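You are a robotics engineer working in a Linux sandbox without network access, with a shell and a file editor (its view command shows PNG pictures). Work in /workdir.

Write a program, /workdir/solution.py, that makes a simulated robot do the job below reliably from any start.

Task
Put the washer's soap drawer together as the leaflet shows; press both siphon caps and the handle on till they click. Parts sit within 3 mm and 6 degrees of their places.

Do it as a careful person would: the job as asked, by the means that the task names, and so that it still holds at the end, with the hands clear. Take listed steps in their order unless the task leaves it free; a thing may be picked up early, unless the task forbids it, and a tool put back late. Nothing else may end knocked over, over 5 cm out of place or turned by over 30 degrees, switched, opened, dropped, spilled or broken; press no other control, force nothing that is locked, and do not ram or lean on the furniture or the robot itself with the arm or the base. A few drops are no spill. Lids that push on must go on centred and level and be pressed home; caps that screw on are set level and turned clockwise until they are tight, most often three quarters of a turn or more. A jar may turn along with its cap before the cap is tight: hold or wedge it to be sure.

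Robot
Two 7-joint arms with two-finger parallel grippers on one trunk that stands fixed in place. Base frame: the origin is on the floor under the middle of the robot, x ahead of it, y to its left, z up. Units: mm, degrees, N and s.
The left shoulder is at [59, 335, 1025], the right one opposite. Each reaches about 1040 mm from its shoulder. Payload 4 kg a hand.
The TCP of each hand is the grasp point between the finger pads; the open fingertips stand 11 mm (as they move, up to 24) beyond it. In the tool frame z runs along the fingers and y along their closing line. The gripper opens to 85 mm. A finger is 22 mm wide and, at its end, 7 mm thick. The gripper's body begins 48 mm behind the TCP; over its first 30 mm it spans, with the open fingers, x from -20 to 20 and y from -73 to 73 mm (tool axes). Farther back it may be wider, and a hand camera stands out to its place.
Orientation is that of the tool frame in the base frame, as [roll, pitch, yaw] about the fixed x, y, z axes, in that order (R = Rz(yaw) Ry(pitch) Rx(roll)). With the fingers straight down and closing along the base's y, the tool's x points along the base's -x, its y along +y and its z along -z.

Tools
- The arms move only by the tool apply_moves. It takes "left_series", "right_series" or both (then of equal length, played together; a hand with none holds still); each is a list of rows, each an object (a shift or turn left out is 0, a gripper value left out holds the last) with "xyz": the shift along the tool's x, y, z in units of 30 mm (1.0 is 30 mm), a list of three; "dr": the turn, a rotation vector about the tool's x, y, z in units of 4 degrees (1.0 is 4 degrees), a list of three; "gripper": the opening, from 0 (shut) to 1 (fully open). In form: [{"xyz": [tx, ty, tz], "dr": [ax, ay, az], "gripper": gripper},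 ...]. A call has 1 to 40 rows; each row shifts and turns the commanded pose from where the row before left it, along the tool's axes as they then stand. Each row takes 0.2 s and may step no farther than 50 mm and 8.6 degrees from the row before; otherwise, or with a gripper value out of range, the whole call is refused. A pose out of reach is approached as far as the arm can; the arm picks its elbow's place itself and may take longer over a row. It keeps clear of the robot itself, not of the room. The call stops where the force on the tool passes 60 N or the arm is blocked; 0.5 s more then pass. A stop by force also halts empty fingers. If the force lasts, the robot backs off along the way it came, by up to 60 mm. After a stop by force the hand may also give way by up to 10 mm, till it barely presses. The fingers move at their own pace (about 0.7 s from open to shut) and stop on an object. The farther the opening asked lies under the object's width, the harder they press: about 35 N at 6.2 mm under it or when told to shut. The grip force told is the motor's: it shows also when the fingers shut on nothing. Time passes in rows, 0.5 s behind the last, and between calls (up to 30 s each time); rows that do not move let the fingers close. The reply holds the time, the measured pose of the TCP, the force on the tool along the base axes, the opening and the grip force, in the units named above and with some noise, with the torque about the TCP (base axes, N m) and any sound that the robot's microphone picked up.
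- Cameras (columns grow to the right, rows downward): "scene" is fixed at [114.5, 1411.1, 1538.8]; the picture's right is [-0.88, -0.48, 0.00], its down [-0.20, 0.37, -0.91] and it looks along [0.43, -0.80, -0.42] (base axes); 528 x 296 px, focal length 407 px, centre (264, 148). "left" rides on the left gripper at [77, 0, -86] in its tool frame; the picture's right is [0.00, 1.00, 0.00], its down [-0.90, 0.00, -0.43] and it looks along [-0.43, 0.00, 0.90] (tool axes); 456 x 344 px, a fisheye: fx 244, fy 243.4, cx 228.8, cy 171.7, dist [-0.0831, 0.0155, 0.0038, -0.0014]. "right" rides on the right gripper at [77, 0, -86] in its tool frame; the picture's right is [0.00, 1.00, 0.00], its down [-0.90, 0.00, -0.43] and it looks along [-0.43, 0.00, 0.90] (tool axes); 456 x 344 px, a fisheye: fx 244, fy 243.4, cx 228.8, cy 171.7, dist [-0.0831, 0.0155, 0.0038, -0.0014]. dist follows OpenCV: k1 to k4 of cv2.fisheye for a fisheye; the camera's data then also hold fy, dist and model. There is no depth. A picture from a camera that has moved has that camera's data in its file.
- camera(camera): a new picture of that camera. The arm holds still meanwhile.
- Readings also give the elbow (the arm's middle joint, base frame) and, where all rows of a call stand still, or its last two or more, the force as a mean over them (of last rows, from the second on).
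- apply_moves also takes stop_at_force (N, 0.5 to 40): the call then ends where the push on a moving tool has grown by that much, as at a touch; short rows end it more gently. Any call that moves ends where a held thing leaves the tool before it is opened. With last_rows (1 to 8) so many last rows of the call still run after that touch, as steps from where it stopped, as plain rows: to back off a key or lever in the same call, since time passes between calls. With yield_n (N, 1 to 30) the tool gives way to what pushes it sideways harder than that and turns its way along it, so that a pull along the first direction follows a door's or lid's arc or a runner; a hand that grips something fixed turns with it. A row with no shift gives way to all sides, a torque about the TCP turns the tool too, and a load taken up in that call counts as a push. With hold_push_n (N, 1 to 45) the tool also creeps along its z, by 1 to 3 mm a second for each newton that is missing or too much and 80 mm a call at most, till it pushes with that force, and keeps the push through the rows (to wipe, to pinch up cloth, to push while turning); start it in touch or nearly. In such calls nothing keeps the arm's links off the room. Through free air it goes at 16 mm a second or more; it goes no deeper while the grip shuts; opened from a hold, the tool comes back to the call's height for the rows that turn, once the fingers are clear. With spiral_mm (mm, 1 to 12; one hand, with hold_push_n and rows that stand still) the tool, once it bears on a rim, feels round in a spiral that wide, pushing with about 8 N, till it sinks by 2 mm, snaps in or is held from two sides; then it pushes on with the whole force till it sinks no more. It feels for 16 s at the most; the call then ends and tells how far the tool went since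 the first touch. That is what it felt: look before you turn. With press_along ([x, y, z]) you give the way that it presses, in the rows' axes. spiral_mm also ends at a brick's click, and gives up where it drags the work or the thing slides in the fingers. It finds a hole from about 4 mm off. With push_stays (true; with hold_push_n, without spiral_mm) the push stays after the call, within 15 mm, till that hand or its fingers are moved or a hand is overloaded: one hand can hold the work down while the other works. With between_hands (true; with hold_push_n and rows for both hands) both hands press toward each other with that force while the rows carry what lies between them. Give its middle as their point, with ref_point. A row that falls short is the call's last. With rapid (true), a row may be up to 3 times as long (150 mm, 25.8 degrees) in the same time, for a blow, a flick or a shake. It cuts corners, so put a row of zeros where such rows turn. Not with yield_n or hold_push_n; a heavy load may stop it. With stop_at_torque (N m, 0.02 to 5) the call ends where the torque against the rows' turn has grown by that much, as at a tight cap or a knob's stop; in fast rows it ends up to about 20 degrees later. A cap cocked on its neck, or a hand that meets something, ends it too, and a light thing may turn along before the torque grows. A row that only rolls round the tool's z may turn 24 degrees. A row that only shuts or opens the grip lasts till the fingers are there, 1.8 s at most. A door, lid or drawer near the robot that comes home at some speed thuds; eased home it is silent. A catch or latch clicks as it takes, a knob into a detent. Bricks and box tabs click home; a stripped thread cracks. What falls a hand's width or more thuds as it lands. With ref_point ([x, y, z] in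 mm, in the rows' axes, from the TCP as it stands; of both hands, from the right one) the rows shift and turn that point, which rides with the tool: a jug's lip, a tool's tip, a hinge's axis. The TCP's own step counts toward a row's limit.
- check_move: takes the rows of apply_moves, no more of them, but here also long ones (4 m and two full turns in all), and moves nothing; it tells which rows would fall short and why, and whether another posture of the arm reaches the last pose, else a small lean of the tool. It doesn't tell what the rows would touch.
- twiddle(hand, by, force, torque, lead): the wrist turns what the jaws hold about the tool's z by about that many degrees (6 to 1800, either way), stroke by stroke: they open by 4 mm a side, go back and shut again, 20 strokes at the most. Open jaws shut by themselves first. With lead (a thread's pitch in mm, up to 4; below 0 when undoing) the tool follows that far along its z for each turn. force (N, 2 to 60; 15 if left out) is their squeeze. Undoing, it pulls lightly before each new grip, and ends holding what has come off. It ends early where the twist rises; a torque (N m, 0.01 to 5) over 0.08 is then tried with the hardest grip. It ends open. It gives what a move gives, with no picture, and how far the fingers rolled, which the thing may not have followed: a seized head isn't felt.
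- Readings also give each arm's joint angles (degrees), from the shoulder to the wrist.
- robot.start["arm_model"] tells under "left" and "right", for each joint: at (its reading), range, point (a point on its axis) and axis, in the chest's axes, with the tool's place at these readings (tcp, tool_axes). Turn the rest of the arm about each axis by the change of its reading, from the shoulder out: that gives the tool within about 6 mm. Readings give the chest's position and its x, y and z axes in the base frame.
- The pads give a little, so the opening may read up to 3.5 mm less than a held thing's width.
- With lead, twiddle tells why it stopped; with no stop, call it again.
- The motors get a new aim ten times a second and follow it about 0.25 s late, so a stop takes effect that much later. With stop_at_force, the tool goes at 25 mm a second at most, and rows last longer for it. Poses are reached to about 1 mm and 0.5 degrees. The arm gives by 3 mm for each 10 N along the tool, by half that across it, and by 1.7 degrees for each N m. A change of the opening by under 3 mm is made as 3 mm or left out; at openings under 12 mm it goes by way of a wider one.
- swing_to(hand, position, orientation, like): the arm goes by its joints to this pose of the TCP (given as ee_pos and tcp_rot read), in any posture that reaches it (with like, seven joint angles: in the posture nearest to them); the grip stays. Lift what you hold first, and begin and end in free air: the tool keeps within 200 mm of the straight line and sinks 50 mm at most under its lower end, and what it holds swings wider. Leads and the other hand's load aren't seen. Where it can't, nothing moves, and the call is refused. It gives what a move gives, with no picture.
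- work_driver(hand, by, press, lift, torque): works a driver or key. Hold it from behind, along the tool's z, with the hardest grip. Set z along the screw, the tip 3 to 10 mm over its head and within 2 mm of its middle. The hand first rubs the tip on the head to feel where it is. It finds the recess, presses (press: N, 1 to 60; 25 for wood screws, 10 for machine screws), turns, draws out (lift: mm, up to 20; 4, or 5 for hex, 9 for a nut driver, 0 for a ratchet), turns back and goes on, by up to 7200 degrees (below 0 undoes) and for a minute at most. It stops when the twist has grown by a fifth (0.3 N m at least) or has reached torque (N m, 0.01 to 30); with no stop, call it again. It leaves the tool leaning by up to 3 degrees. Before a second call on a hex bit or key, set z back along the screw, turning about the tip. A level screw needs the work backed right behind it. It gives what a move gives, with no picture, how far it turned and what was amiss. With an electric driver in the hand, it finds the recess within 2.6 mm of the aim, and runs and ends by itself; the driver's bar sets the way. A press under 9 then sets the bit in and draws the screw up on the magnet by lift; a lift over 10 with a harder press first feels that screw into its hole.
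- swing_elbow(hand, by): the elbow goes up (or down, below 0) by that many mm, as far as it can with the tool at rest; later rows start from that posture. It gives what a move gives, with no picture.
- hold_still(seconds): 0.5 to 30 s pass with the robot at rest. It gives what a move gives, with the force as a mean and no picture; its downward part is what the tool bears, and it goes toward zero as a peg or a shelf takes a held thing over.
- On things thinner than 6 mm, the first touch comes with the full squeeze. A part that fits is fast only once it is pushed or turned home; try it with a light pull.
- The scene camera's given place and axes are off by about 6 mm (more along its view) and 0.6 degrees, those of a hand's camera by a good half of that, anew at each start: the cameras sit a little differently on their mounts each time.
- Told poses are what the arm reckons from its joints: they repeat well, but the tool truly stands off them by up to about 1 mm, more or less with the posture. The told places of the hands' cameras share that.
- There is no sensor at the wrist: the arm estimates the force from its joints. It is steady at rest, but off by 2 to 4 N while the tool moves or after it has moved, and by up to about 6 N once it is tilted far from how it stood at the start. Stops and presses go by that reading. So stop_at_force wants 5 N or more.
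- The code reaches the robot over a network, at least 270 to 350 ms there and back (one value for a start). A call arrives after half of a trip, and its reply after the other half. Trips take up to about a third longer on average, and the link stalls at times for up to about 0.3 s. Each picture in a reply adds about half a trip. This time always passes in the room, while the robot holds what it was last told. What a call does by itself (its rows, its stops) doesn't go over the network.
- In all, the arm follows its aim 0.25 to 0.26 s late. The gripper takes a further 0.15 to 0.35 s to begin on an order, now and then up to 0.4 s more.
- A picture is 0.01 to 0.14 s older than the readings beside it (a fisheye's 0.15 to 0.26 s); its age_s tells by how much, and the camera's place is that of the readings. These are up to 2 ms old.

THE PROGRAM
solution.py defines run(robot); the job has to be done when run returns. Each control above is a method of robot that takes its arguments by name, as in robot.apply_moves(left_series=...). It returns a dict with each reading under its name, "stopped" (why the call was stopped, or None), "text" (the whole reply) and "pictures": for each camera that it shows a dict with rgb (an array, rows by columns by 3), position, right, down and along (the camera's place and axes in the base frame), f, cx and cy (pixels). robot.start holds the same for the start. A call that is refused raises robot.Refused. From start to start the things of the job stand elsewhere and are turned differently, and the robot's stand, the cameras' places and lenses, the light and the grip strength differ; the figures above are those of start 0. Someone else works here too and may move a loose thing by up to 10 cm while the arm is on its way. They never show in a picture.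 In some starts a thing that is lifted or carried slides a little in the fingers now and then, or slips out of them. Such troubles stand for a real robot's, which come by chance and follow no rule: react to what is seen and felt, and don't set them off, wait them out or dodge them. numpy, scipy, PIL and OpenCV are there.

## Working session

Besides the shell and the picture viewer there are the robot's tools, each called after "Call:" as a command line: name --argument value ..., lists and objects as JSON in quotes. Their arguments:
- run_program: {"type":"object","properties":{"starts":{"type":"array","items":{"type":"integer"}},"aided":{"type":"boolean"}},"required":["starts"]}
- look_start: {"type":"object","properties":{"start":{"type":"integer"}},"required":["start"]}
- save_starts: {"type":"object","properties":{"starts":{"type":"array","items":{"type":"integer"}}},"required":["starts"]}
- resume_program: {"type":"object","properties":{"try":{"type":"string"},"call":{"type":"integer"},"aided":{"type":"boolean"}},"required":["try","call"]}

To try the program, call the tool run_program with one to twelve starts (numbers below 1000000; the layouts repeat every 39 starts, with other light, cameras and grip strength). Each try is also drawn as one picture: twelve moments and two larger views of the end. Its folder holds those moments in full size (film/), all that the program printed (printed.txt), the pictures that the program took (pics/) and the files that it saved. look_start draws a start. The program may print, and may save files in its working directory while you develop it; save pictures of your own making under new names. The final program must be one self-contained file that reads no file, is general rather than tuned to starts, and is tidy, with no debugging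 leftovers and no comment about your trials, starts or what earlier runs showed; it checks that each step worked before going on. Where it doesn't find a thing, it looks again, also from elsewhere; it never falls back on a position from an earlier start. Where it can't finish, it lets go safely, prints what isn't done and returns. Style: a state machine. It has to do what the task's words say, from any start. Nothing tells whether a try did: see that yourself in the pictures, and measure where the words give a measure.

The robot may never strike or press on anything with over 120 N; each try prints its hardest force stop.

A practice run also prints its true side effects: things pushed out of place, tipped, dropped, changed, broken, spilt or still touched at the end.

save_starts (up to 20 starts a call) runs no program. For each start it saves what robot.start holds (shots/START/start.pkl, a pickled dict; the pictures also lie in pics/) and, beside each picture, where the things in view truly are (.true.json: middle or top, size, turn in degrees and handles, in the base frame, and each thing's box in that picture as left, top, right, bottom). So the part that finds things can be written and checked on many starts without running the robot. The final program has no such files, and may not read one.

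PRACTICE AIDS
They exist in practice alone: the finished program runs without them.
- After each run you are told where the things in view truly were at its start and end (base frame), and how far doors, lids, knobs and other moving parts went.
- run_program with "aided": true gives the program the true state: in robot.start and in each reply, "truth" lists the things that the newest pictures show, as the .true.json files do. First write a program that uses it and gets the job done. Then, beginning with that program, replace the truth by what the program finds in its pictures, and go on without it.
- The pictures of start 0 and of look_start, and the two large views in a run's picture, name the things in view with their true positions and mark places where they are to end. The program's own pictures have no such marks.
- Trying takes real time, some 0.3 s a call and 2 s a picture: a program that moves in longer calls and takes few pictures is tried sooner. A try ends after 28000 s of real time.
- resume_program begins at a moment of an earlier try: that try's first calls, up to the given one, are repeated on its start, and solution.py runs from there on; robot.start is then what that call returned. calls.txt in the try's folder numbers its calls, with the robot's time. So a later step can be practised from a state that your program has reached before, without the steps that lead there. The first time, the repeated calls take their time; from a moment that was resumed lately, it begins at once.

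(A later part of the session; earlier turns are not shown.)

```bash
cd /workdir; sed -n 218,266p src/20_shapes.py; sed -n 1,32p src/30_vision.py; cat src/40_arm.py
```

```text
CAP = Shape(rods=[(0, 0, 0, CAP_LENGTH - 2, CAP_RADIUS), (0, 0, CAP_LENGTH - 2, CAP_LENGTH, CAP_RADIUS - 1.8)])
LONG_DIVIDER = Shape(
    [(-115.5, 115.5, -2, 2, 0, 52), (-33, 3, -2, 2, 52, 70)]
    + [box for x in NEAR_SLOTS for box in cheeks(x, 5, 6, 2.5, 5.5, (2, 45), along=1)]
    + [box for x in FAR_SLOTS for box in cheeks(x, -5, 6, 2.5, 5.5, (2, 45), along=1)])
TAB = (-12.5, 12.5, -2, 2, 48, 68)
PLATE = Shape([(-31.3, 31.3, -2, 2, 0, 48), TAB], spacing=2.5)
SIEVE = Shape([(-31.3, 31.3, -2, 2, 0, 7), TAB, (-31.3, 31.3, -2, 2, 41, 48)] + mirrored([(23.5, 31.3, -2, 2, 7, 41)], 0),
              spacing=2.5)
COVER = Shape([(-47, 47, -35, 35, 6, 9), (-29.5, -3, -5.5, 5.5, 9, 26)] + mirrored([(42.5, 45.5, -30.5, 30.5, 0, 6)], 0)
              + mirrored([(-45.5, 45.5, 27.5, 30.5, 0, 6)], 1), holes=[((22, 0, 9), Z, 16), ((22, 0, 6), -Z, 16)])
PANEL = Shape(
    [(-80, 80, -4, 4, 0, 80)] + mirrored([(45.5, 50, -12, -4, 6, 54), (38.5, 50, -12, -8.5, 6, 54)], 0),
    holes=[((x, 4 * side, HOLE_HEIGHT), side * Y, 3.5) for x in (-35, 35) for side in (-1, 1)])
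HANDLE = Shape([(-50, 50, -8, 8, 21, 35)], spacing=2.5, rounding=2.7,
               rods=[rod for x in (-35, 35) for rod in ((x, 0, PEG_LENGTH, 21, 7), (x, 0, 0, PEG_LENGTH, 2.8))])


# ------------------------------------------------------------------ the hand, in its tool frame

FULL_OPENING = 85.0
EYE = pose((77, 0, -86), np.column_stack([Y, heading(180, -25.5), heading(180, 64.5)]))
JAWS = Shape([(-11, 11, -30, 30, 0, 20)], spacing=7)
OPEN_PADS = Lines(mirrored([(-11.1, 8.4, 42.7, 42.7, 10.2, 10.2), (-11.1, -11.1, 42.7, 42.7, -25, 10.2),
                            (8.4, 8.4, 42.8, 51.3, 10.2, 10.2), (8.4, 8.4, 45.9, 45.9, -25, 10.2)], 1))


def fingertip(opening):
    """How far the fingertips stand beyond the TCP."""
    return np.sqrt(57.0 ** 2 - (opening / 2 - 6.5) ** 2) - 33.0


@lru_cache(maxsize=None)
def hand_shape(opening):
    half, tip = opening / 2, fingertip(opening)
    knuckle, crank = np.array([half + 25, tip - 50]), np.array([56 + opening / 7, -64 - opening * 0.28])
    boxes = [(-11, 11, half, half + 7.5, tip - 37.5, tip), (-8, 8, half, half + 13, tip - 38, tip - 5),
             (-14, 14, half + 2, half + 17, tip - 50, tip - 37), (-14, 14, half + 2, half + 26, tip - 55, tip - 42)]
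    for share in np.linspace(0, 1, 6):
        y, z = knuckle + (crank - knuckle) * share
        boxes.append((-14, 14, y - 7, y + 7, z - 7, z + 7))
        y, z = (half + 10) * (1 - share) + 13 * share, (tip - 55) * (1 - share) - 80 * share
        boxes.append((-19, 19, y - 7, y + 7, z - 7, z + 7))
    return Shape(mirrored(boxes, 1) + [(-20, 20, -28, 28, -70, -48), (-20, 20, -44, 44, -100, -62),
                                       (-59, -30, -16, 16, -122, -79), (62, 99, -17, 17, -115, -79),
                                       (35, 65, -17, 17, -126, -100), (35, 84, -47, 47, -168, -141)],
                 rods=[(0, 0, -320, -98, 42)], spacing=6)


# ------------------------------------------------------------------ pictures

def play(shifts, turns, axes=np.eye(3)):
    """How far a pose may be off, along and about three axes."""
    return block_diag(axes * shifts, axes * turns)


STEADY_VIEW, LOOSE_MOUNT = play(0.35, 0.08), play((3, 3, 6), 0.4)
FAR_OFF = 1e4
Evidence = namedtuple("Evidence", "view likeness depth")


def best_of(results):
    """The best of some results that are given as (merit, what was found)."""
    return max(results, key=lambda result: result[0])


def sample(image, pixels, method=cv2.INTER_LINEAR):
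    """Values of an image at a two-dimensional array of pixels."""
    pixels = pixels.astype(np.float32)
    return cv2.remap(image, pixels[..., 0], pixels[..., 1], method)


def in_sight(eye, points, bodies, grown=-0.1):
    """Which of the points have none of the bodies between them and the eye."""
    rays, reach = unit(points - eye), np.linalg.norm(points - eye, axis=1)
    seen = np.ones(len(points), bool)
    for body in bodies:
        seen[seen] = body.entry(eye, rays[seen], grown) > reach[seen] - 0.5
    return seen


# ------------------------------------------------------------------ the arms

UPPER_ARM, FOREARM, WRIST = 421.0, 314.0, 309.0
USUAL_POSTURE = [-40, 18, -13, 90, 0, 75, 60]
FOREARM_SHAPE = Shape(rods=[(0, 0, -45, FOREARM, 48)], spacing=15)

# The wrist's distance from the shoulder, the forearm's roll, the wrist's bend and twist, and the axis of the bend.
Posture = namedtuple("Posture", "reach roll bend twist hinge")


def blend(start, end, step=30.0, turn_step=7.5):
    """Poses in even steps along the straight way from one pose to another."""
    way = offset(start, end)
    count = max(1, int(np.ceil(max(np.linalg.norm(way[:3]) / step, np.linalg.norm(way[3:]) / turn_step) - 1e-6)))
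    return list(start @ nudge(np.arange(1, count + 1)[:, None] / count * way))


class Arm:
    """One arm: its reach, its moves, its camera and the part it holds."""

    def __init__(self, robot, name, readings):
        self.robot, self.name, self.readings = robot, name, readings
        self.side = 1 if name == "left" else -1
        self.shoulder = np.array([59.0, 335.0 * self.side, 1025.0])
        self.mount, self.white = np.zeros(6), np.full(3, 210, np.float32)
        self.aim, self.load, self.hold, self.way_back, self.clicks = self.tool, None, None, None, 0

    def reading(self, key):
        return np.asarray(self.readings[f"{self.name}_{key}"], float)

    @property
    def tool(self):
        return pose(self.reading("ee_pos"), Rotation.from_euler("xyz", self.reading("tcp_rot"), degrees=True).as_matrix())

    @property
    def opening(self):
        return float(np.clip(self.reading("opening"), 0, FULL_OPENING))

    @property
    def flipped(self):
        """Whether the shoulder or the wrist is bent the other way than usual."""
        angles = self.reading("joint angles")
        return abs(angles[0]) > 105 or abs(angles[2]) > 120 or angles[5] < 0

    @property
    def hand(self):
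        return Body(hand_shape(round(self.opening)), self.tool)

    @property
    def limbs(self):
        wrist = carry(self.tool, -WRIST * Z)
        return [self.hand, Body(FOREARM_SHAPE, frame_of(wrist, self.reading("elbow") - wrist, (1, 2, 3)))]

    def joints(self, tools):
        """Where the wrist and the elbow will be at these tool poses."""
        wrist = tools[..., :3, 3] - WRIST * tools[..., :3, 2]
        span = wrist - self.shoulder
        reach = np.linalg.norm(span, axis=-1, keepdims=True)
        along = np.minimum((UPPER_ARM ** 2 - FOREARM ** 2 + reach ** 2) / (2 * reach), UPPER_ARM)
        outward = unit(np.cross(Z, span)) * self.side
        up = unit(np.cross(span, outward)) * self.side
        return wrist, self.shoulder + unit(span) * along + (0.988 * up + 0.155 * outward) * np.sqrt(UPPER_ARM ** 2 - along ** 2)

    def bones(self, tool):
        """Points along the middle of the arm, from the back of the hand to the shoulder."""
        corners = [carry(tool, -130 * Z), *self.joints(tool), self.shoulder]
        return np.vstack([np.linspace(start, end, 9) for start, end in zip(corners, corners[1:])])

    def posture(self, tools):
        """How the arm will stand at these tool poses."""
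        (wrist, elbow), forward = self.joints(tools), tools[..., :3, 2]
        forearm = unit(wrist - elbow)
        hinge = unit(np.cross(forward, forearm))
        twist = np.degrees(np.arctan2((hinge * tools[..., :3, 0]).sum(-1), (hinge * tools[..., :3, 1]).sum(-1)))
        return Posture(np.linalg.norm(wrist - self.shoulder, axis=-1), angle(hinge, np.cross(forearm, elbow - self.shoulder)),
                       angle(forearm, forward), twist, hinge)

    def trespass(self, tools):
        """How far the wrist would be over on the other arm's side."""
        return np.maximum(-self.side * (tools[..., 1, 3] - WRIST * tools[..., 1, 2]), 0)

    def slack(self, tools):
        """Roughly how many degrees the tightest joint has to spare at these tool poses."""
        tools = np.asarray(tools)
        reach, roll, bend, twist, _ = self.posture(tools)
        return np.min([(724 - reach) / 2, (reach - 280) / 2, (105 - roll) / 1.5, bend - 20, 111 - bend, 158 - np.abs(twist),
                       (270 - self.trespass(tools)) / 3], axis=0)

    def sweep(self, corners):
        """Poses along straight lines through the corners; the wrist untwists the way it can."""
        poses, all_twists = [], self.posture(np.array(corners)).twist
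        all_twists[0] += 360 * np.round((self.side * self.reading("joint angles")[6] - all_twists[0]) / 360)
        for start, end, twists in zip(corners, corners[1:], zip(all_twists, all_twists[1:])):
            stride = 30.0 if self.load else 42.0
            count = 1 + int(max(apart(start, end)[0] / stride, angle(start[:3, 2], end[:3, 2]) / 4,
                                abs(twists[1] - twists[0]) / 7))
            for share in np.arange(1, count + 1) / count:
                between = start + (end - start) * share
                hinge = self.posture(frame_of(between[:3, 3], between[:3, 2], (1, 2, 3))).hinge
                poses.append(frame_of(between[:3, 3], between[:3, 2], hinge)
                             @ turn(Z, twists[0] + (twists[1] - twists[0]) * share))
        return poses

    def call(self, rows, **options):
        return self.note(self.robot.apply_moves(**{f"{self.name}_series": rows}, **options))

    def swing(self, goal):
        """Goes by the joints to a pose in the usual posture; tells whether there was a way."""
        angles = Rotation.from_matrix(goal[:3, :3]).as_euler("xyz", degrees=True)
        try:
            self.note(self.robot.swing_to(hand=self.name, position=goal[:3, 3].tolist(), orientation=angles.tolist(),
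                                          like=USUAL_POSTURE))
        except self.robot.Refused:
            return False
        self.aim = self.tool
        return True

    def raise_elbow(self):
        elbow, usual = self.reading("elbow"), self.joints(self.tool)[1]
        if np.linalg.norm(elbow - usual) > 75 and elbow[2] < usual[2] - 3:
            self.note(self.robot.swing_elbow(hand=self.name, by=float(usual[2] - elbow[2])))

    def can_follow(self, poses):
        rows = self.rows(poses[::-1 - len(poses) // 40][::-1], np.inf, np.inf)
        return "fall short" not in self.robot.check_move(**{f"{self.name}_series": rows})["text"]

    def note(self, reply):
        self.readings.update(reply)
        sounds = " ".join(line for line in reply["text"].splitlines() if "heard" in line)
        self.clicks += sounds.count("snap") + sounds.count("click") - sounds.count("pop")
        if self.load:
            self.load.pose = self.tool @ inverse(self.hold)
        return reply["stopped"]

    def rows(self, poses, step, turn_step):
        steps = [self.aim]
        for target in poses:
            steps += blend(steps[-1], target, step, turn_step)
        ways = [offset(before, after) for before, after in zip(steps, steps[1:])]
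        return [{"xyz": (way[:3] / 30).tolist(), "dr": (way[3:] / 4).tolist()} for way in ways]

    def follow(self, poses, step=45.0, turn_step=8.4, **options):
        """Runs through the poses; returns why it was stopped, or None."""
        rows, stopped = self.rows(poses, step, turn_step) + [{}, {}], None
        while rows and not stopped:
            stopped, rows = self.call(rows[:40], **options), rows[40:]
        self.aim = self.tool if stopped else poses[-1]
        if self.load and not self.holding():
            raise Trouble(f"the {self.load.name} left the fingers")
        return stopped

    def move(self, poses, step=45.0, within=2.5):
        """A move through free air, which has to arrive; what is left over is taken out once."""
        stopped = self.follow(poses, step)
        distance, degrees = apart(self.tool, poses[-1])
        if not stopped and within < max(distance, 2 * degrees) < 15:
            self.aim = self.tool
            stopped = self.follow(poses[-1:])
            distance, degrees = apart(self.tool, poses[-1])
        if stopped or distance > 4 or degrees > 2:
            self.aim = self.tool
            raise Trouble(f"the {self.name} hand did not get to its place ({stopped or 'out of reach'})")

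    def trim(self, target):
        self.move([target], within=0.9)

    def feel_round(self, way):
        """Feels in a small spiral for the hole, pushing lightly along a way."""
        self.call([{}] * 3, hold_push_n=10, spiral_mm=4, press_along=(way @ self.tool[:3, :3]).tolist())
        self.aim = self.tool

    def push(self, way, force, depth=45.0):
        """Pushes harder step by step, giving way to the side, till something clicks; then it eases off."""
        rest, clicks, start = self.reading("force"), self.clicks, self.tool
        for _ in range(20):
            felt = self.reading("force") - rest
            if self.clicks > clicks or -felt @ way > force or (self.tool - start)[:3, 3] @ way > depth:
                break
            if self.follow([pose(3 * way + 0.3 * (felt - way * (felt @ way))) @ self.aim]):
                break
        self.follow([self.tool], step=8)
        return self.clicks > clicks

    def set_fingers(self, opening):
        self.call([{"gripper": min(opening / FULL_OPENING, 1.0)}, {}, {}])

    def open_round(self, width, gap):
        self.set_fingers(max(width + 2 * gap, 13))

    def grasp(self, part, width):
        self.set_fingers(0)
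        if not self.holding() or not -4.5 < self.opening - width < 2.5:
            raise Trouble(f"the fingers did not get hold of the {part.name}")

    def holding(self):
        return self.opening > 0.8 and self.reading("grasp_force") > 8
```

```bash
cd /workdir; cat src/50_parts.py
```

```text
# ------------------------------------------------------------------ the parts

Grip = namedtuple("Grip", "hold width cost")
LEANS = (0, -10, 10, -20, 20, -30, 30)
STEEP_LEANS = (0, -15, 15, -30, 30, -38, 38, -45, 45, -52, 52)
HALF_TURN = turn(Z, 180)


def pinches(point, closing, approach, width, depth, leans=(0,), cost=0.0):
    """Grips on a point of a part, leant about the closing line, with the camera on either side.
    The lowest corner of the fingertips goes 'depth' beyond the point."""
    for lean, side in itertools.product(leans, (1, -1)):
        forward = carry(turn(closing, lean), unit(approach))
        beyond = (depth - 11 * abs(np.sin(np.radians(lean)))) / np.cos(np.radians(lean))
        tcp = np.asarray(point, float) - (fingertip(width) - beyond) * forward
        yield Grip(frame_of(tcp, forward, side * closing), width, cost + 0.15 * abs(lean))


def corner_first(half, side, top, lean):
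    """The way into a gap that is a millimetre wider than the part: one corner dips in and is
    laid against its wall, and the other then swings down past the opposite wall."""
    leant = turn(Y, side * lean, about=side * half * X)
    touch = side * (1.0 - 4.5 * np.tan(np.radians(lean)))
    return [shift(-side * 2.5, 0, top + 7) @ leant, shift(-side * 2.5, 0, top - 4.5) @ leant,
            shift(touch, 0, top - 4.5) @ leant, shift(side, 0, top - 4.5), shift(0, 0, top - 8)]


class Part(Body):
    """A part of the kit: how it can lie, how it is held, and how it goes to its place.
    Its goal is given in the frame of its base; it goes there against its own z."""

    rests = (turn(X, 90), turn(X, -90))
    twins, lookalikes = (np.eye(4),), ()
    clicks = passes = False
    hardest_push, least_gap = 50.0, 1.7

    def __init__(self, name, shape, colour, base, goal, rack=None):
        super().__init__(shape, None, colour)
        self.name, self.base, self.goal, self.rack = name, base, goal, rack
        self.fitted = self.clicked = False

    @property
    def down(self):
        """The way down, in the part's own axes."""
        return -self.pose[2, :3]

    @property
    def place(self):
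        return self.base.pose @ self.goal

    def levelled(self):
        """Its pose without a tilt of a few degrees, since a part that nearly lies flat mostly does lie flat."""
        down = unit(np.where(np.abs(self.down) < 0.09, 0, self.down))
        return self.pose @ turn(np.cross(down, self.down), angle(down, self.down), self.shape.middle)

    def marks(self, up_to=np.inf):
        """Some points on it, up to a height over its foot, that a picture of it should show."""
        points = self.shape.creases[0]
        points = points[points[:, 2] <= up_to]
        return carry(self.pose, points[::1 + len(points) // 30])

    def sides(self):
        """For each picture that is taken before it is gripped, the sides to take it from."""
        return [[heading(azimuth, 80) for azimuth in range(0, 360, 90)], [heading(azimuth, 45) for azimuth in range(0, 360, 30)]]

    def sides_for_aiming(self):
        """The same for the pictures that are taken when it is held before its place."""
        return [[self.place[:3, 1] * side + 0.7 * Z for side in (-1, 1)]]

    def grips(self):
        """Grips with which it can go to its place."""
        raise NotImplementedError

    def loose_grips(self):
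        """Grips with which it can be put down elsewhere or passed to the other hand."""
        raise NotImplementedError

    def set_downs(self):
        """Ways to put it down from which it is easier to take, each with what it costs."""
        return [(rest, 0.0) for rest in self.rests]

    def prods(self):
        """Poses of the shut fingers just behind it, from which they can push it home."""
        return []

    def topples(self):
        """Whether it will lie down by itself when it is let go as it stands."""
        return False

    def entry_path(self):
        """The poses, counted from its goal, through which it is led in."""
        raise NotImplementedError

    def guided(self, hold):
        """The pose of the tool, in the frame of the part, by which it is led in."""
        return hold

    def stations(self):
        """The shifts and turns, in the base frame, from its place to where it is held on the way in."""
        return self.place @ np.array([np.eye(4), shift(z=6) @ self.entry_path()[0]]) @ inverse(self.place)

    def in_place(self):
        distance, degrees = self.miss()
        return distance < 2.4 and degrees < 4.8

    def engaged(self):
        """Whether it sits on its post or in its holes, pressed home or not."""
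        x, y, z = carry(inverse(self.place), self.middle) - self.shape.middle
        return self.clicks and np.hypot(x, y) < 3.5 and z < PEG_LENGTH and self.miss()[1] < 9

    def miss(self):
        """How far it is from its place, in mm and in degrees."""
        centre = pose(self.shape.middle)
        return min((apart(self.place @ centre, self.pose @ twin @ centre) for twin in self.twins), key=sum)


class Cap(Part):
    """A siphon cap; its z runs from the open end to the closed one, and it lies on its +y side."""

    rests = (turn(X, -90), np.eye(4))
    twins = tuple(turn(Z, yaw) for yaw in range(0, 360, 30))
    clicks = True

    def sides(self):
        if abs(self.down[2]) > 0.8:
            return super().sides()
        return super().sides()[:1] + [[self.pose[:3, 2] * side + 0.8 * Z for side in (-1, 1)]]

    def sides_for_aiming(self):
        return [[heading(azimuth, 42) for azimuth in (-90, -65, -40, 40, 65, 90)]]

    def grips(self):
        return [grip for yaw in range(0, 180, 30)
                for grip in pinches((0, 0, 26), heading(yaw), -Z, 2 * CAP_RADIUS, 6, LEANS[:5])]

    def loose_grips(self):
        if abs(self.down[2]) > 0.8:
            down = Z * np.sign(self.down[2])
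            return [grip for yaw in range(0, 180, 30) for grip in
                    pinches(self.shape.middle - 4 * down, heading(yaw), down, 2 * CAP_RADIUS, 8, STEEP_LEANS)]
        grips = list(pinches(self.shape.middle, Z, Y, CAP_LENGTH, 8, LEANS, 12))
        for roll, height in itertools.product((0, -12, 12, -24, 24), (21, 27, 14, 32, 8, 37, 1)):
            down = carry(turn(Z, roll), Y)
            grips += pinches((0, 0, height), np.cross(Z, down), down, 2 * CAP_RADIUS, 8.5 - abs(roll) / 4,
                             STEEP_LEANS, 0.4 * abs(roll) + 0.4 * abs(height - 21))
        return grips

    def set_downs(self):
        return [(np.eye(4), 0.0), (turn(X, -90), 60.0)]

    def prods(self):
        return [grip for yaw in range(0, 180, 30) for grip in pinches((0, 0, CAP_LENGTH + 5), heading(yaw), -Z, 0, 0, LEANS[:5])]

    def entry_path(self):
        return [shift(z=POST_TOP - FLOOR + 5), shift(z=POST_TOP - FLOOR - 10)]

    def miss(self):
        return np.linalg.norm(carry(self.place, self.shape.middle) - self.middle), angle(self.place[:3, 2], self.pose[:3, 2])

    def bore(self, view, others):
        """How plainly the picture shows the open end at z = 0 (above 0) or at the other end (below 0)."""
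        for height, sign in ((0, 1), (CAP_LENGTH, -1)):
            middle, rim = (carry(self.pose, circle(1, 0.4) * radius + height * Z) for radius in (2.0, 7.8))
            facing = unit(view.eye - middle.mean(0)) @ self.pose[:3, 2] * -sign
            if facing > 0.4 and view.sees(np.vstack([middle, rim]), others).mean() > 0.85:
                inner, outer = (np.median(sample(view.rgb, view.project(ring)[None])[..., 2]) for ring in (middle, rim))
                return sign * np.clip((0.65 - inner / outer) / 0.2, -1, 1)
        return 0.0

    def orient(self, views, others):
        """Sets its frame by the open end; tells whether the pictures showed which end that is."""
        vote = sum(self.bore(view, others) for view in views)
        if vote < 0:
            self.pose = self.pose @ turn(X, 180, about=self.shape.middle)
        if abs(self.down[2]) < 0.8:
            self.pose = self.pose @ turn(Z, np.degrees(np.arctan2(-self.down[0], self.down[1])))
        return abs(vote) > 0.5


class Plate(Part):
    """A part that stands on its edge in a rack, and is held at the top by its faces."""

    passes = True

    def sides(self):
        return [[self.pose[:3, 1] * side + 1.4 * Z for side in (-1, 1)]] if self.down[2] < -0.98 else super().sides()

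    def face_grips(self, thickness, rims):
        """Grips on its faces, at points 7 mm inside its rim (x, z, the way in)."""
        return [grip for (x, z, inward), depth in itertools.product(rims, (7, 1))
                for grip in pinches((x, 0, z), Y, inward, thickness, depth, STEEP_LEANS[:7], 1.5 * (7 - depth))]

    def edge_grips(self, thickness, spans):
        """Grips from above on two of its edges (x, z, closing line, width); the firmest cost least."""
        bites = ((thickness / 2 - 0.5, (0, -8, 8)), (thickness / 2 + 0.7, (0, -8, 8)), (7, STEEP_LEANS[:7]), (13, STEEP_LEANS[:7]))
        return [grip for (x, z, closing, width), (depth, leans) in itertools.product(spans, bites) if abs(self.down @ closing) < 0.8
                for grip in pinches((x, 0, z), closing, self.down - closing * (self.down @ closing), width, depth, leans,
                                    13 - depth + 0.1 * np.hypot(x, z - 28))]


class Divider(Plate):
    """A plate that is held by its tab and slides down between ribs."""

    twins = (np.eye(4), HALF_TURN)

    def grips(self):
        tab = self.shape.boxes[1].mean(1)
        return list(pinches(tab, Y, -Z, 4, 6.5, LEANS)) + list(pinches(tab, Y, -Z, 4, -1, LEANS[:5], 25))

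    def loose_grips(self):
        half = self.shape.high[0]
        rims = [(0, 61, -Z), (0, 7, Z)] + [rim for side in (-1, 1) for rim in (
            (side * (half - 7), 24, -side * X), (side * (half - 7), 41, -Z - side * X), (side * 18, 7, Z))]
        spans = ([(0, z, X, 2 * half) for z in (3, 12, 24, 34, 45)] + [(0, z, X, 25) for z in (56, 61, 64, 67)]
                 + [(x, 34, Z, 68) for x in (-10, 0, 10)] + [(x, 24, Z, 48) for x in (-31, -25, 25, 31)])
        return self.face_grips(4, rims) + self.edge_grips(4, spans)

    def entry_path(self):
        return corner_first(self.shape.high[0], np.sign(self.goal[0, 3]), RIM - FLOOR, 8.0)


class LongDivider(Divider):
    twins = (np.eye(4),)

    def loose_grips(self):
        rims = [(-15, 63, -Z), (-15, 7, Z), (70, 7, Z), (108, 26, -X), (-108, 26, X)] + [(x, 45, -Z) for x in (-66, 60)]
        spans = [(x, 26, Z, 52) for x in (-105, -66, 30, 58, 80, 105)] + [(-15, 35, Z, 70)]
        return self.face_grips(4, rims) + self.edge_grips(4, spans)

    def entry_path(self):
        return corner_first(self.shape.high[0], -1, RIM - FLOOR, 2.4)


class Cover(Part):
    rests = (np.eye(4),)

    def sides_for_aiming(self):
        return [[heading(azimuth, 28) for azimuth in range(0, 360, 30)]]

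    def grips(self):
        knob = self.shape.boxes[1].mean(1)
        return list(pinches(knob, Y, -Z, 12, 5, LEANS[:5])) + list(pinches(knob, X, -Z, 27, 5, LEANS[:5], 8))

    def loose_grips(self):
        return self.grips() + [grip for x, side, depth in itertools.product((0, 20, -20), (-1, 1), (2, 6))
                               for grip in pinches((x, 0, 7.5), Y, side * Z, 70, depth, STEEP_LEANS[:7], 15 - depth)]

    @property
    def passes(self):
        return self.down[2] > -0.7

    def entry_path(self):
        """Down past the tab of the divider, then up to it."""
        return [shift(-3, 0, 18), shift(-3, 0, 9.5), shift(z=8.5), shift(z=4)]


class Panel(Plate):
    lookalikes = tuple(turn(axis, 180, about=40 * Z) for axis in (X, Y, Z))

    def sides_for_aiming(self):
        return [[-self.place[:3, 1] + 0.7 * Z]]

    def grips(self):
        return [grip for x in (0, -20, 20) for grip in pinches((x, 0, 71), Y, -Z, 8, 9, LEANS[:5], abs(x))]

    def loose_grips(self):
        return (self.face_grips(8, [(0, 71, -Z), (0, 9, Z), (71, 40, -X), (-71, 40, X)])
                + self.edge_grips(8, [(x, 40, Z, 80) for x in (-70, -45, -25, 25, 45, 70)]))

    def entry_path(self):
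        """One end is laid against the rail's face, and that end's hook goes over the rail first."""
        leant = turn(Y, 4.0, about=45.5 * X)
        return [shift(2, 2.5, 62) @ leant, shift(2, 2.5, 50.8) @ leant, shift(2, -0.7, 50.8) @ leant,
                shift(2, -0.7, 45.5) @ leant, shift(-1.3, -0.7, 45.5) @ leant, shift(-1, -0.7, 45.5), shift(z=41)]


class Handle(Part):
    """Its z runs from the tips of the pegs to the back of the bar."""

    rests = (turn(X, 90), np.eye(4), turn(X, 180))
    twins = (np.eye(4), HALF_TURN)
    clicks, hardest_push, least_gap = True, 17.0, 0.6

    def sides_for_aiming(self):
        return [[heading(-100, 55)], [heading(-165, 15)], [heading(azimuth, 35) for azimuth in (60, 90, 120, 150)]]

    def grips(self):
        return [grip for side in (-1, 1) for grip in pinches((0, 0, 28), Z, side * Y, 14, 0.5)]

    def loose_grips(self):
        grips, standing = [], abs(self.down[2]) > 0.75
        down = Z * np.sign(self.down[2]) if standing else Y * np.sign(self.down[1])
        for depth in (5, 1, -2.5):
            for x in (0, -14, 14, -54.5, 54.5):
                grips += pinches((x, 0, 28), Y if standing else Z, down, 16 if standing else 14, depth, LEANS[:5],
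                                 0.3 * abs(x) + 2 * (5 - depth))
            for x in (-35, 35) if depth > 0 and not standing else ():
                grips += pinches((x, 0, 8.5), X, down, 14, depth + 1, LEANS[:3], 20 - 2 * depth)
        return grips

    def set_downs(self):
        """Flat on its side; one that stands on its pegs is leant over until it will lie down."""
        if abs(self.down[2]) > 0.75:
            base = np.eye(4) if self.down[2] < 0 else turn(X, 180)
            return [(turn(X, lean) @ base, 0.0) for lean in ((-35, 35) if self.down[2] < 0 else (-50, 50))]
        return [(turn(X, -90) @ twin, 0.0) for twin in self.twins]

    def prods(self):
        return list(pinches((0, 0, 54), Z, Y * np.sign(self.down[1]), 0, 6))

    def topples(self):
        return 0.5 < abs(self.down[2]) < 0.9

    def entry_path(self):
        return [shift(z=PEG_LENGTH + 5), shift(z=PEG_LENGTH - 2.5)]

    def guided(self, hold):
        """The finger behind the bar only just fits there; the hand leans away from the panel, about the pegs."""
        return turn(X, -2.5 - np.degrees(np.arcsin(hold[2, 2])), about=2 * Z) @ hold


def kit(shell):
    """The parts in the order of the leaflet, with their goals and the racks in which they come."""
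    racks = [shift(x, y) for x, y in PLATE_RACKS]
    panel = Panel("front panel", PANEL, "grey", shell, shift(0, 132.5, 0), shift(50, 304))
    return [Cap("siphon cap", CAP, "blue", shell, shift(x, y, FLOOR + 2)) for x, y in POSTS] + [
        LongDivider("long divider", LONG_DIVIDER, "grey", shell, shift(z=FLOOR) @ turn(Z, 90), shift(-100, -20) @ turn(Z, 90)),
        Divider("short divider", PLATE, "green", shell, shift(-ROW, NEAR_SLOTS[0], FLOOR), racks[1]),
        Divider("short divider", PLATE, "green", shell, shift(-ROW, NEAR_SLOTS[1], FLOOR), racks[0]),
        Divider("sieve", SIEVE, "black", shell, shift(ROW, FAR_SLOTS[1], FLOOR), racks[2]),
        Divider("gel flap", PLATE, "orange", shell, shift(ROW, FAR_SLOTS[0], FLOOR), racks[3]),
        Cover("softener cover", COVER, "blue", shell, shift(-ROW, 69.5, RIM - 6) @ turn(Z, -90)),
        panel,
        Handle("handle", HANDLE, "grey", panel, shift(0, 4 - PEG_LENGTH, HOLE_HEIGHT) @ turn(X, -90), shift(60, 210, 3))]
```

```bash
cd /workdir; sed -n 1,260p src/60_bench.py
```

```text
# ------------------------------------------------------------------ the work place

GAZES = unit(np.array([(across, up, 1) for across in (0, -0.35, 0.35) for up in (-0.1, -0.4)]) @ EYE[:3, :3].T)
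STANCES = np.array([turn(heading(azimuth), tilt) @ turn(Z, yaw) @ turn(Y, 180)
                    for tilt in (0, 12, 24, 36, 46, 56) for azimuth in range(0, 360, 30 if tilt else 360)
                    for yaw in range(0, 360, 15)])
WIDE_BERTH = 21.0
DRAWER_TOP = (*SHELL_STANDS[:2, 3], RIM, 70, 120)
GROUND_SIZE = (TABLE.high - TABLE.low)[:2].astype(int)


@lru_cache(maxsize=60)
def tops(shape, place):
    """The squares of the ground's map that a shape at a place (as bytes) stands over, and its height there."""
    body, eye = Body(shape, np.frombuffer(place).reshape(4, 4)), 1e6 * Z
    flat = np.clip(carry(body.pose, shape.hull)[:, :2], 0, GROUND_SIZE - 1).astype(int)
    window = tuple(slice(low, high + 1) for low, high in zip(flat.min(0), flat.max(0)))
    rays = unit(np.moveaxis(np.mgrid[window + (slice(1),)], 0, -1) - eye)[:, :, 0]
    return window, eye[2] + body.entry(eye, rays.reshape(-1, 3)).reshape(rays.shape[:2]) * rays[..., 2]


class Ground:
    """The height of all that stands on the table, for each square millimetre: what a loose part rests on."""

    def __init__(self, board, bodies):
        self.frame = board @ pose(TABLE.low * (1, 1, 0))
        heights = np.full(GROUND_SIZE, TABLE.high[2], np.float32)
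        for body in bodies:
            window, top = tops(body.shape, (inverse(self.frame) @ body.pose).tobytes())
            heights[window] = np.maximum(heights[window], top)
        self.lean, self.fat = cv2.erode(heights, np.ones((4, 4))), cv2.dilate(heights, np.ones((7, 7)))

    def level(self, points):
        """Its greatest height, in the base frame, under these points."""
        squares = np.clip(np.round(carry(inverse(self.frame), points)[..., :2]).astype(int), 0, GROUND_SIZE - 1)
        return self.fat[squares[..., 0], squares[..., 1]].max() + self.frame[2, 3]

    def lifts(self, shape, poses):
        """How far each pose of a shape would have to rise to rest on it, at the least and at the most."""
        local, points = inverse(self.frame) @ poses, np.vstack([shape.creases[0][::3], shape.skin[0][::17]])
        points = points @ local[:, :3, :3].transpose(0, 2, 1) + local[:, None, :3, 3]
        x, y = np.clip(np.round(points[..., :2]).astype(int), 0, GROUND_SIZE - 1).transpose(2, 0, 1)
        return [(heights[x, y] - points[..., 2]).max(1) for heights in (self.lean, self.fat)]

    def misfit(self, shape, poses):
        """How far each pose is sunk into it (above 0) or floats over it (below 0)."""
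        return np.clip(0, *self.lifts(shape, poses))

    def settle(self, shape, poses):
        poses = np.array(poses)
        poses[:, 2, 3] += self.lifts(shape, poses)[0]
        return poses


def cheapest_first(choices, surcharge, most):
    """Yields choices, given as (cost, ...), by their whole cost.  The surcharge, which is None for
    a choice that will not do, is slow to work out; that is done for the likeliest few only."""
    priced = []
    for index in np.argsort([choice[0] for choice in choices]):
        cost, *choice = choices[index]
        while priced and priced[0][0] <= cost:
            yield choices[heapq.heappop(priced)[1]][1:]
        extra = surcharge(*choice)
        if extra is not None:
            heapq.heappush(priced, (cost + extra, index))
            most -= 1
        if most == 0:
            break
    yield from (choices[index][1:] for _, index in sorted(priced))


class Bench:
    """What is known of the work place, and how the hands get about in it."""

    def __init__(self, robot):
        self.robot, self.readings = robot, dict(robot.start)
        self.arms = [Arm(robot, name, self.readings) for name in ("left", "right")]
        self.board, self.table, self.racks = Body(BOARD, None), Body(TABLE, None), Body(RACKS, None, "black")
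        self.shell, self.leaflet = Body(SHELL, None, "grey"), Body(LEAFLET, None, "any")
        self.surrounds, self.parts = Body(SURROUNDS, None), kit(self.shell)
        self.unrest, self.random = 0, np.random.default_rng(0)

    def lay_out(self, board):
        self.board.pose = self.table.pose = self.racks.pose = self.surrounds.pose = board

    def on_board(self, x, y, z=0.0):
        return carry(self.board.pose, (x, y, z))

    def over_table(self, point):
        local = carry(inverse(self.table.pose), point)[:2]
        return np.all((TABLE.low[:2] < local) & (local < TABLE.high[:2]))

    def things(self, *but):
        """Everything whose place is known, but for these."""
        bodies = [self.board, self.table, self.racks, self.shell, self.leaflet] + self.parts
        return [body for body in bodies if body.pose is not None and body not in but]

    def obstacles(self, *but):
        return self.things(*but) + [self.surrounds]

    def other(self, arm):
        return self.arms[arm is self.arms[0]]

    def view(self, reply, arm):
        return View(reply["pictures"][arm.name], arm, arm.tool, [arm.hand] + self.other(arm).limbs)

    def look(self, arm):
        self.readings.update(self.robot.camera(camera=arm.name))
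        return self.view(self.readings, arm)

    def room(self, arm, tool, bodies, enough=WIDE_BERTH):
        """How far the hand, with what it holds or the space between its fingers, would be from these bodies."""
        held = carry(inverse(arm.hold), arm.load.shape.hull) if arm.load else JAWS.hull
        return clearance(carry(tool, np.vstack([arm.hand.shape.hull[::3], held[::2]])), bodies, enough)

    def crowded(self, arm, tool, margin=0.0):
        """Whether an arm would come too near the other one at a tool pose."""
        other = self.other(arm)
        return (cdist(arm.bones(tool), other.bones(other.aim)).min() < 135 + margin
                or self.room(arm, tool, other.limbs, 31 + margin) < 30 + margin)

    def clear_above(self, arm, tool):
        """The lowest pose over a tool pose that gives everything a wide berth, and the room that it has."""
        poses = [shift(z=height) @ tool for height in range(0, 121, 15)]
        rooms = [self.room(arm, raised, self.obstacles(arm.load)) for raised in poses]
        return poses[np.argmax(rooms)], max(rooms)

    def detours(self, arm, start, end, chances):
        """The corners of ways between two poses: straight, over the top, and some that are drawn by lot.
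        For a hand that holds a part, those that stay over the board come first."""
        ways = [[]]
        for rise, share, aside in itertools.product((0, 30, 65, 110, 170), (0, 0.6), (0 * X, -0.8 * X, 1.5 * arm.side * Y)):
            level = max(start[2, 3], end[2, 3]) + rise
            if (rise or not aside.any()) and (chances or not share):
                ways.append([pose(aside * rise + (level - tool[2, 3]) * Z) @ righted(tool, share) for tool in (start, end)])
        for _ in range(chances):
            ways.append([pose(self.random.normal((-30, 50 * arm.side, 50), 50))
                         @ righted(tool @ shift(z=-self.random.uniform(0, 70)), self.random.random()) for tool in (start, end)])

        def overhang(corners):
            places = np.abs(carry(inverse(self.board.pose), [tool[:3, 3] for tool in corners + [start, end]]))[:, :2]
            return np.max(places - BOARD.high[:2] + 25, initial=0)

        return sorted(ways, key=overhang) if arm.load else ways

    def routes(self, arm, goal, alone, chances):
        """Clear ways from where the tool is to a pose in free air."""
        (start, first_room), (end, last_room) = self.clear_above(arm, arm.aim), self.clear_above(arm, goal)
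        bodies, needed = self.obstacles(arm.load), min(first_room, last_room) - 3
        least_slack = min(arm.slack([start, end]).min(), 0) - 5
        for corners in self.detours(arm, start, end, chances):
            poses = arm.sweep([start] + corners + [end])
            if arm.slack(poses).min() > least_slack and all(
                    self.room(arm, tool, bodies) > needed and (alone or not self.crowded(arm, tool, -15))
                    for tool in poses[::2] + poses[1::2]):
                yield blend(arm.aim, start, 15) + [start] + poses + [end] + blend(end, goal, 15)

    def go(self, arm, goal, chances=0, first=True):
        """Takes the tool to a pose in free air, if it can; if it goes first, a free hand makes way for it."""
        self.unwind(arm)
        other = self.other(arm)
        first = first and not other.load
        for poses in itertools.islice(self.routes(arm, goal, first, chances), 2 + chances // 10):
            if first and any(self.crowded(arm, tool, 40) for tool in poses[::-1]):
                self.park(other)
            if arm.can_follow(poses):
                arm.move(poses)
                return True
        return False

    def travel(self, arm, goal):
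        if not self.go(arm, goal, 60):
            self.swing_away(arm)
            if not self.go(arm, goal, 60):
                raise Trouble(f"there is no clear way for the {arm.name} hand")

    def parking_places(self, arm):
        """Where a hand may wait, the best place first; with a part in it, that is over the board."""
        spots = [self.on_board(0, 190 * arm.side, 230)] if arm.load else []
        spots.append((420, 550 * arm.side, self.board.pose[2, 3] + 280))
        return [shift(z=rise) @ pose(spot) @ turn(Z, 150 * arm.side) @ turn(Y, 180) for spot in spots for rise in (0, 90, 180)]

    def park(self, arm):
        place = self.parking_places(arm)[0]
        if apart(arm.aim, place)[0] > 20 and not self.go(arm, place, 60, False) and not self.swing_away(arm):
            raise Trouble(f"the {arm.name} hand cannot make way")

    def swing_away(self, arm):
        """Goes up high, and from there by the joints to a parking place; tells whether there was a way."""
        if arm.load and not self.other(arm).load:
            self.park(self.other(arm))
        places = self.parking_places(arm)
        arm.follow([shift(z=max(places[0][2, 3] - 20 - arm.aim[2, 3], 0)) @ arm.aim], step=20)
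        return any(arm.swing(place) for place in places)

    def unwind(self, arm):
        """Brings an arm that has strayed from its usual posture back to it."""
        if arm.flipped:
            self.swing_away(arm)
        arm.raise_elbow()

    def let_go(self, arm, gap, way_back):
        """Opens the fingers a little, draws them off what they stand round, and opens them wide above it."""
        arm.load, arm.way_back = None, way_back
        if way_back is not None:
            arm.open_round(arm.opening, gap)
            arm.move([way_back], step=12)
            arm.way_back = None
        if arm.opening < FULL_OPENING - 3:
            arm.follow([shift(z=max(self.board.pose[2, 3] + 125 - arm.aim[2, 3], 0)) @ arm.aim])
            arm.set_fingers(FULL_OPENING)

    def blocker(self, part):
        """A loose part that lies where this one has to go, or None."""
        way = np.vstack([carry(part.place @ step, part.shape.hull) for step in [np.eye(4)] + part.entry_path()])
        loose = [other for other in self.parts if other is not part and not other.fitted and other.pose is not None]
        return next((other for other in loose if clearance(way, [other], 5.0) < 4), None)

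    def vantages(self, arms, points, wishes, leeway, distance, subject):
        """Arms and tool poses that show the points from near one of the wished-for sides, the best first."""
        busy = [body for arm in self.arms if arm.load for body in arm.limbs]
        crowd = cKDTree(np.vstack([carry(body.pose, body.shape.hull[::5]) for body in busy + [self.shell]]))
        choices = []
        for arm, (rank, gaze), extra in itertools.product(arms, enumerate(GAZES), (0, 35, 70, 110)):
            toward = -STANCES[:, :3, :3] @ gaze
            off_wish = np.degrees(np.arccos(np.clip((toward @ unit(np.array(wishes)).T).max(1), -1, 1)))
            tools, toward, off_wish = (values[off_wish < leeway] for values in (STANCES, toward, off_wish))
            tools[:, :3, 3] = points.mean(0) + toward * (distance + extra) - tools[:, :3, :3] @ EYE[:3, 3]
            slack, twist = arm.slack(tools), arm.posture(tools).twist
            costs = (off_wish + 5 * min(rank, 2) + 0.25 * extra + 15 * (1 + tools[:, 2, 2]) + 0.5 * np.maximum(15 - slack, 0)
                     + 0.03 * arm.trespass(tools) + 0.03 * np.abs(twist - arm.posture(arm.aim).twist)
                     + 0.01 * np.linalg.norm(tools[:, :3, 3] - arm.aim[:3, 3], axis=1))
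            hands = arm.hand.shape.hull[::60] @ tools[:, :3, :3].transpose(0, 2, 1) + tools[:, None, :3, 3]
            usable = ((slack > 2) & (hands[..., 2].min(1) > self.board.pose[2, 3] + 25)
                      & np.isinf(crowd.query(hands, distance_upper_bound=32)[0]).all(1))
            choices += [(cost, arm, tool) for cost, tool in zip(costs[usable], tools[usable])]

        def hidden(arm, tool):
            if self.room(arm, tool, self.obstacles()) < WIDE_BERTH or busy and self.crowded(arm, tool):
                return None
            blinds = self.things(subject) + busy + [Body(arm.hand.shape, tool)]
            return 90 * (1 - in_sight(carry(tool, EYE[:3, 3]), points, blinds).mean())

        return cheapest_first(choices, hidden, 150)

    def look_at(self, points, wishes, distance, arms=None, subject=None):
        """A picture of the points; after setbacks it is taken from another side."""
        free = arms or [arm for arm in self.arms if not arm.load]
        wishes = carry(turn(Z, min(self.unrest, 3) * self.random.uniform(-15, 15)), wishes)
        for leeway in (35, 110):
            for arm, tool in itertools.islice(self.vantages(free, points, wishes, leeway, distance, subject), 12):
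                if self.go(arm, tool):
                    return self.look(arm)
        raise Trouble("there is no place to look from")

    def patch(self, x, y, z, half_x, half_y, count=5):
        """Points spread over a level patch above the board."""
        steps = np.linspace(-1, 1, count)
        return carry(self.board.pose, [(x + i * half_x, y + j * half_y, z) for i in steps for j in steps])
```

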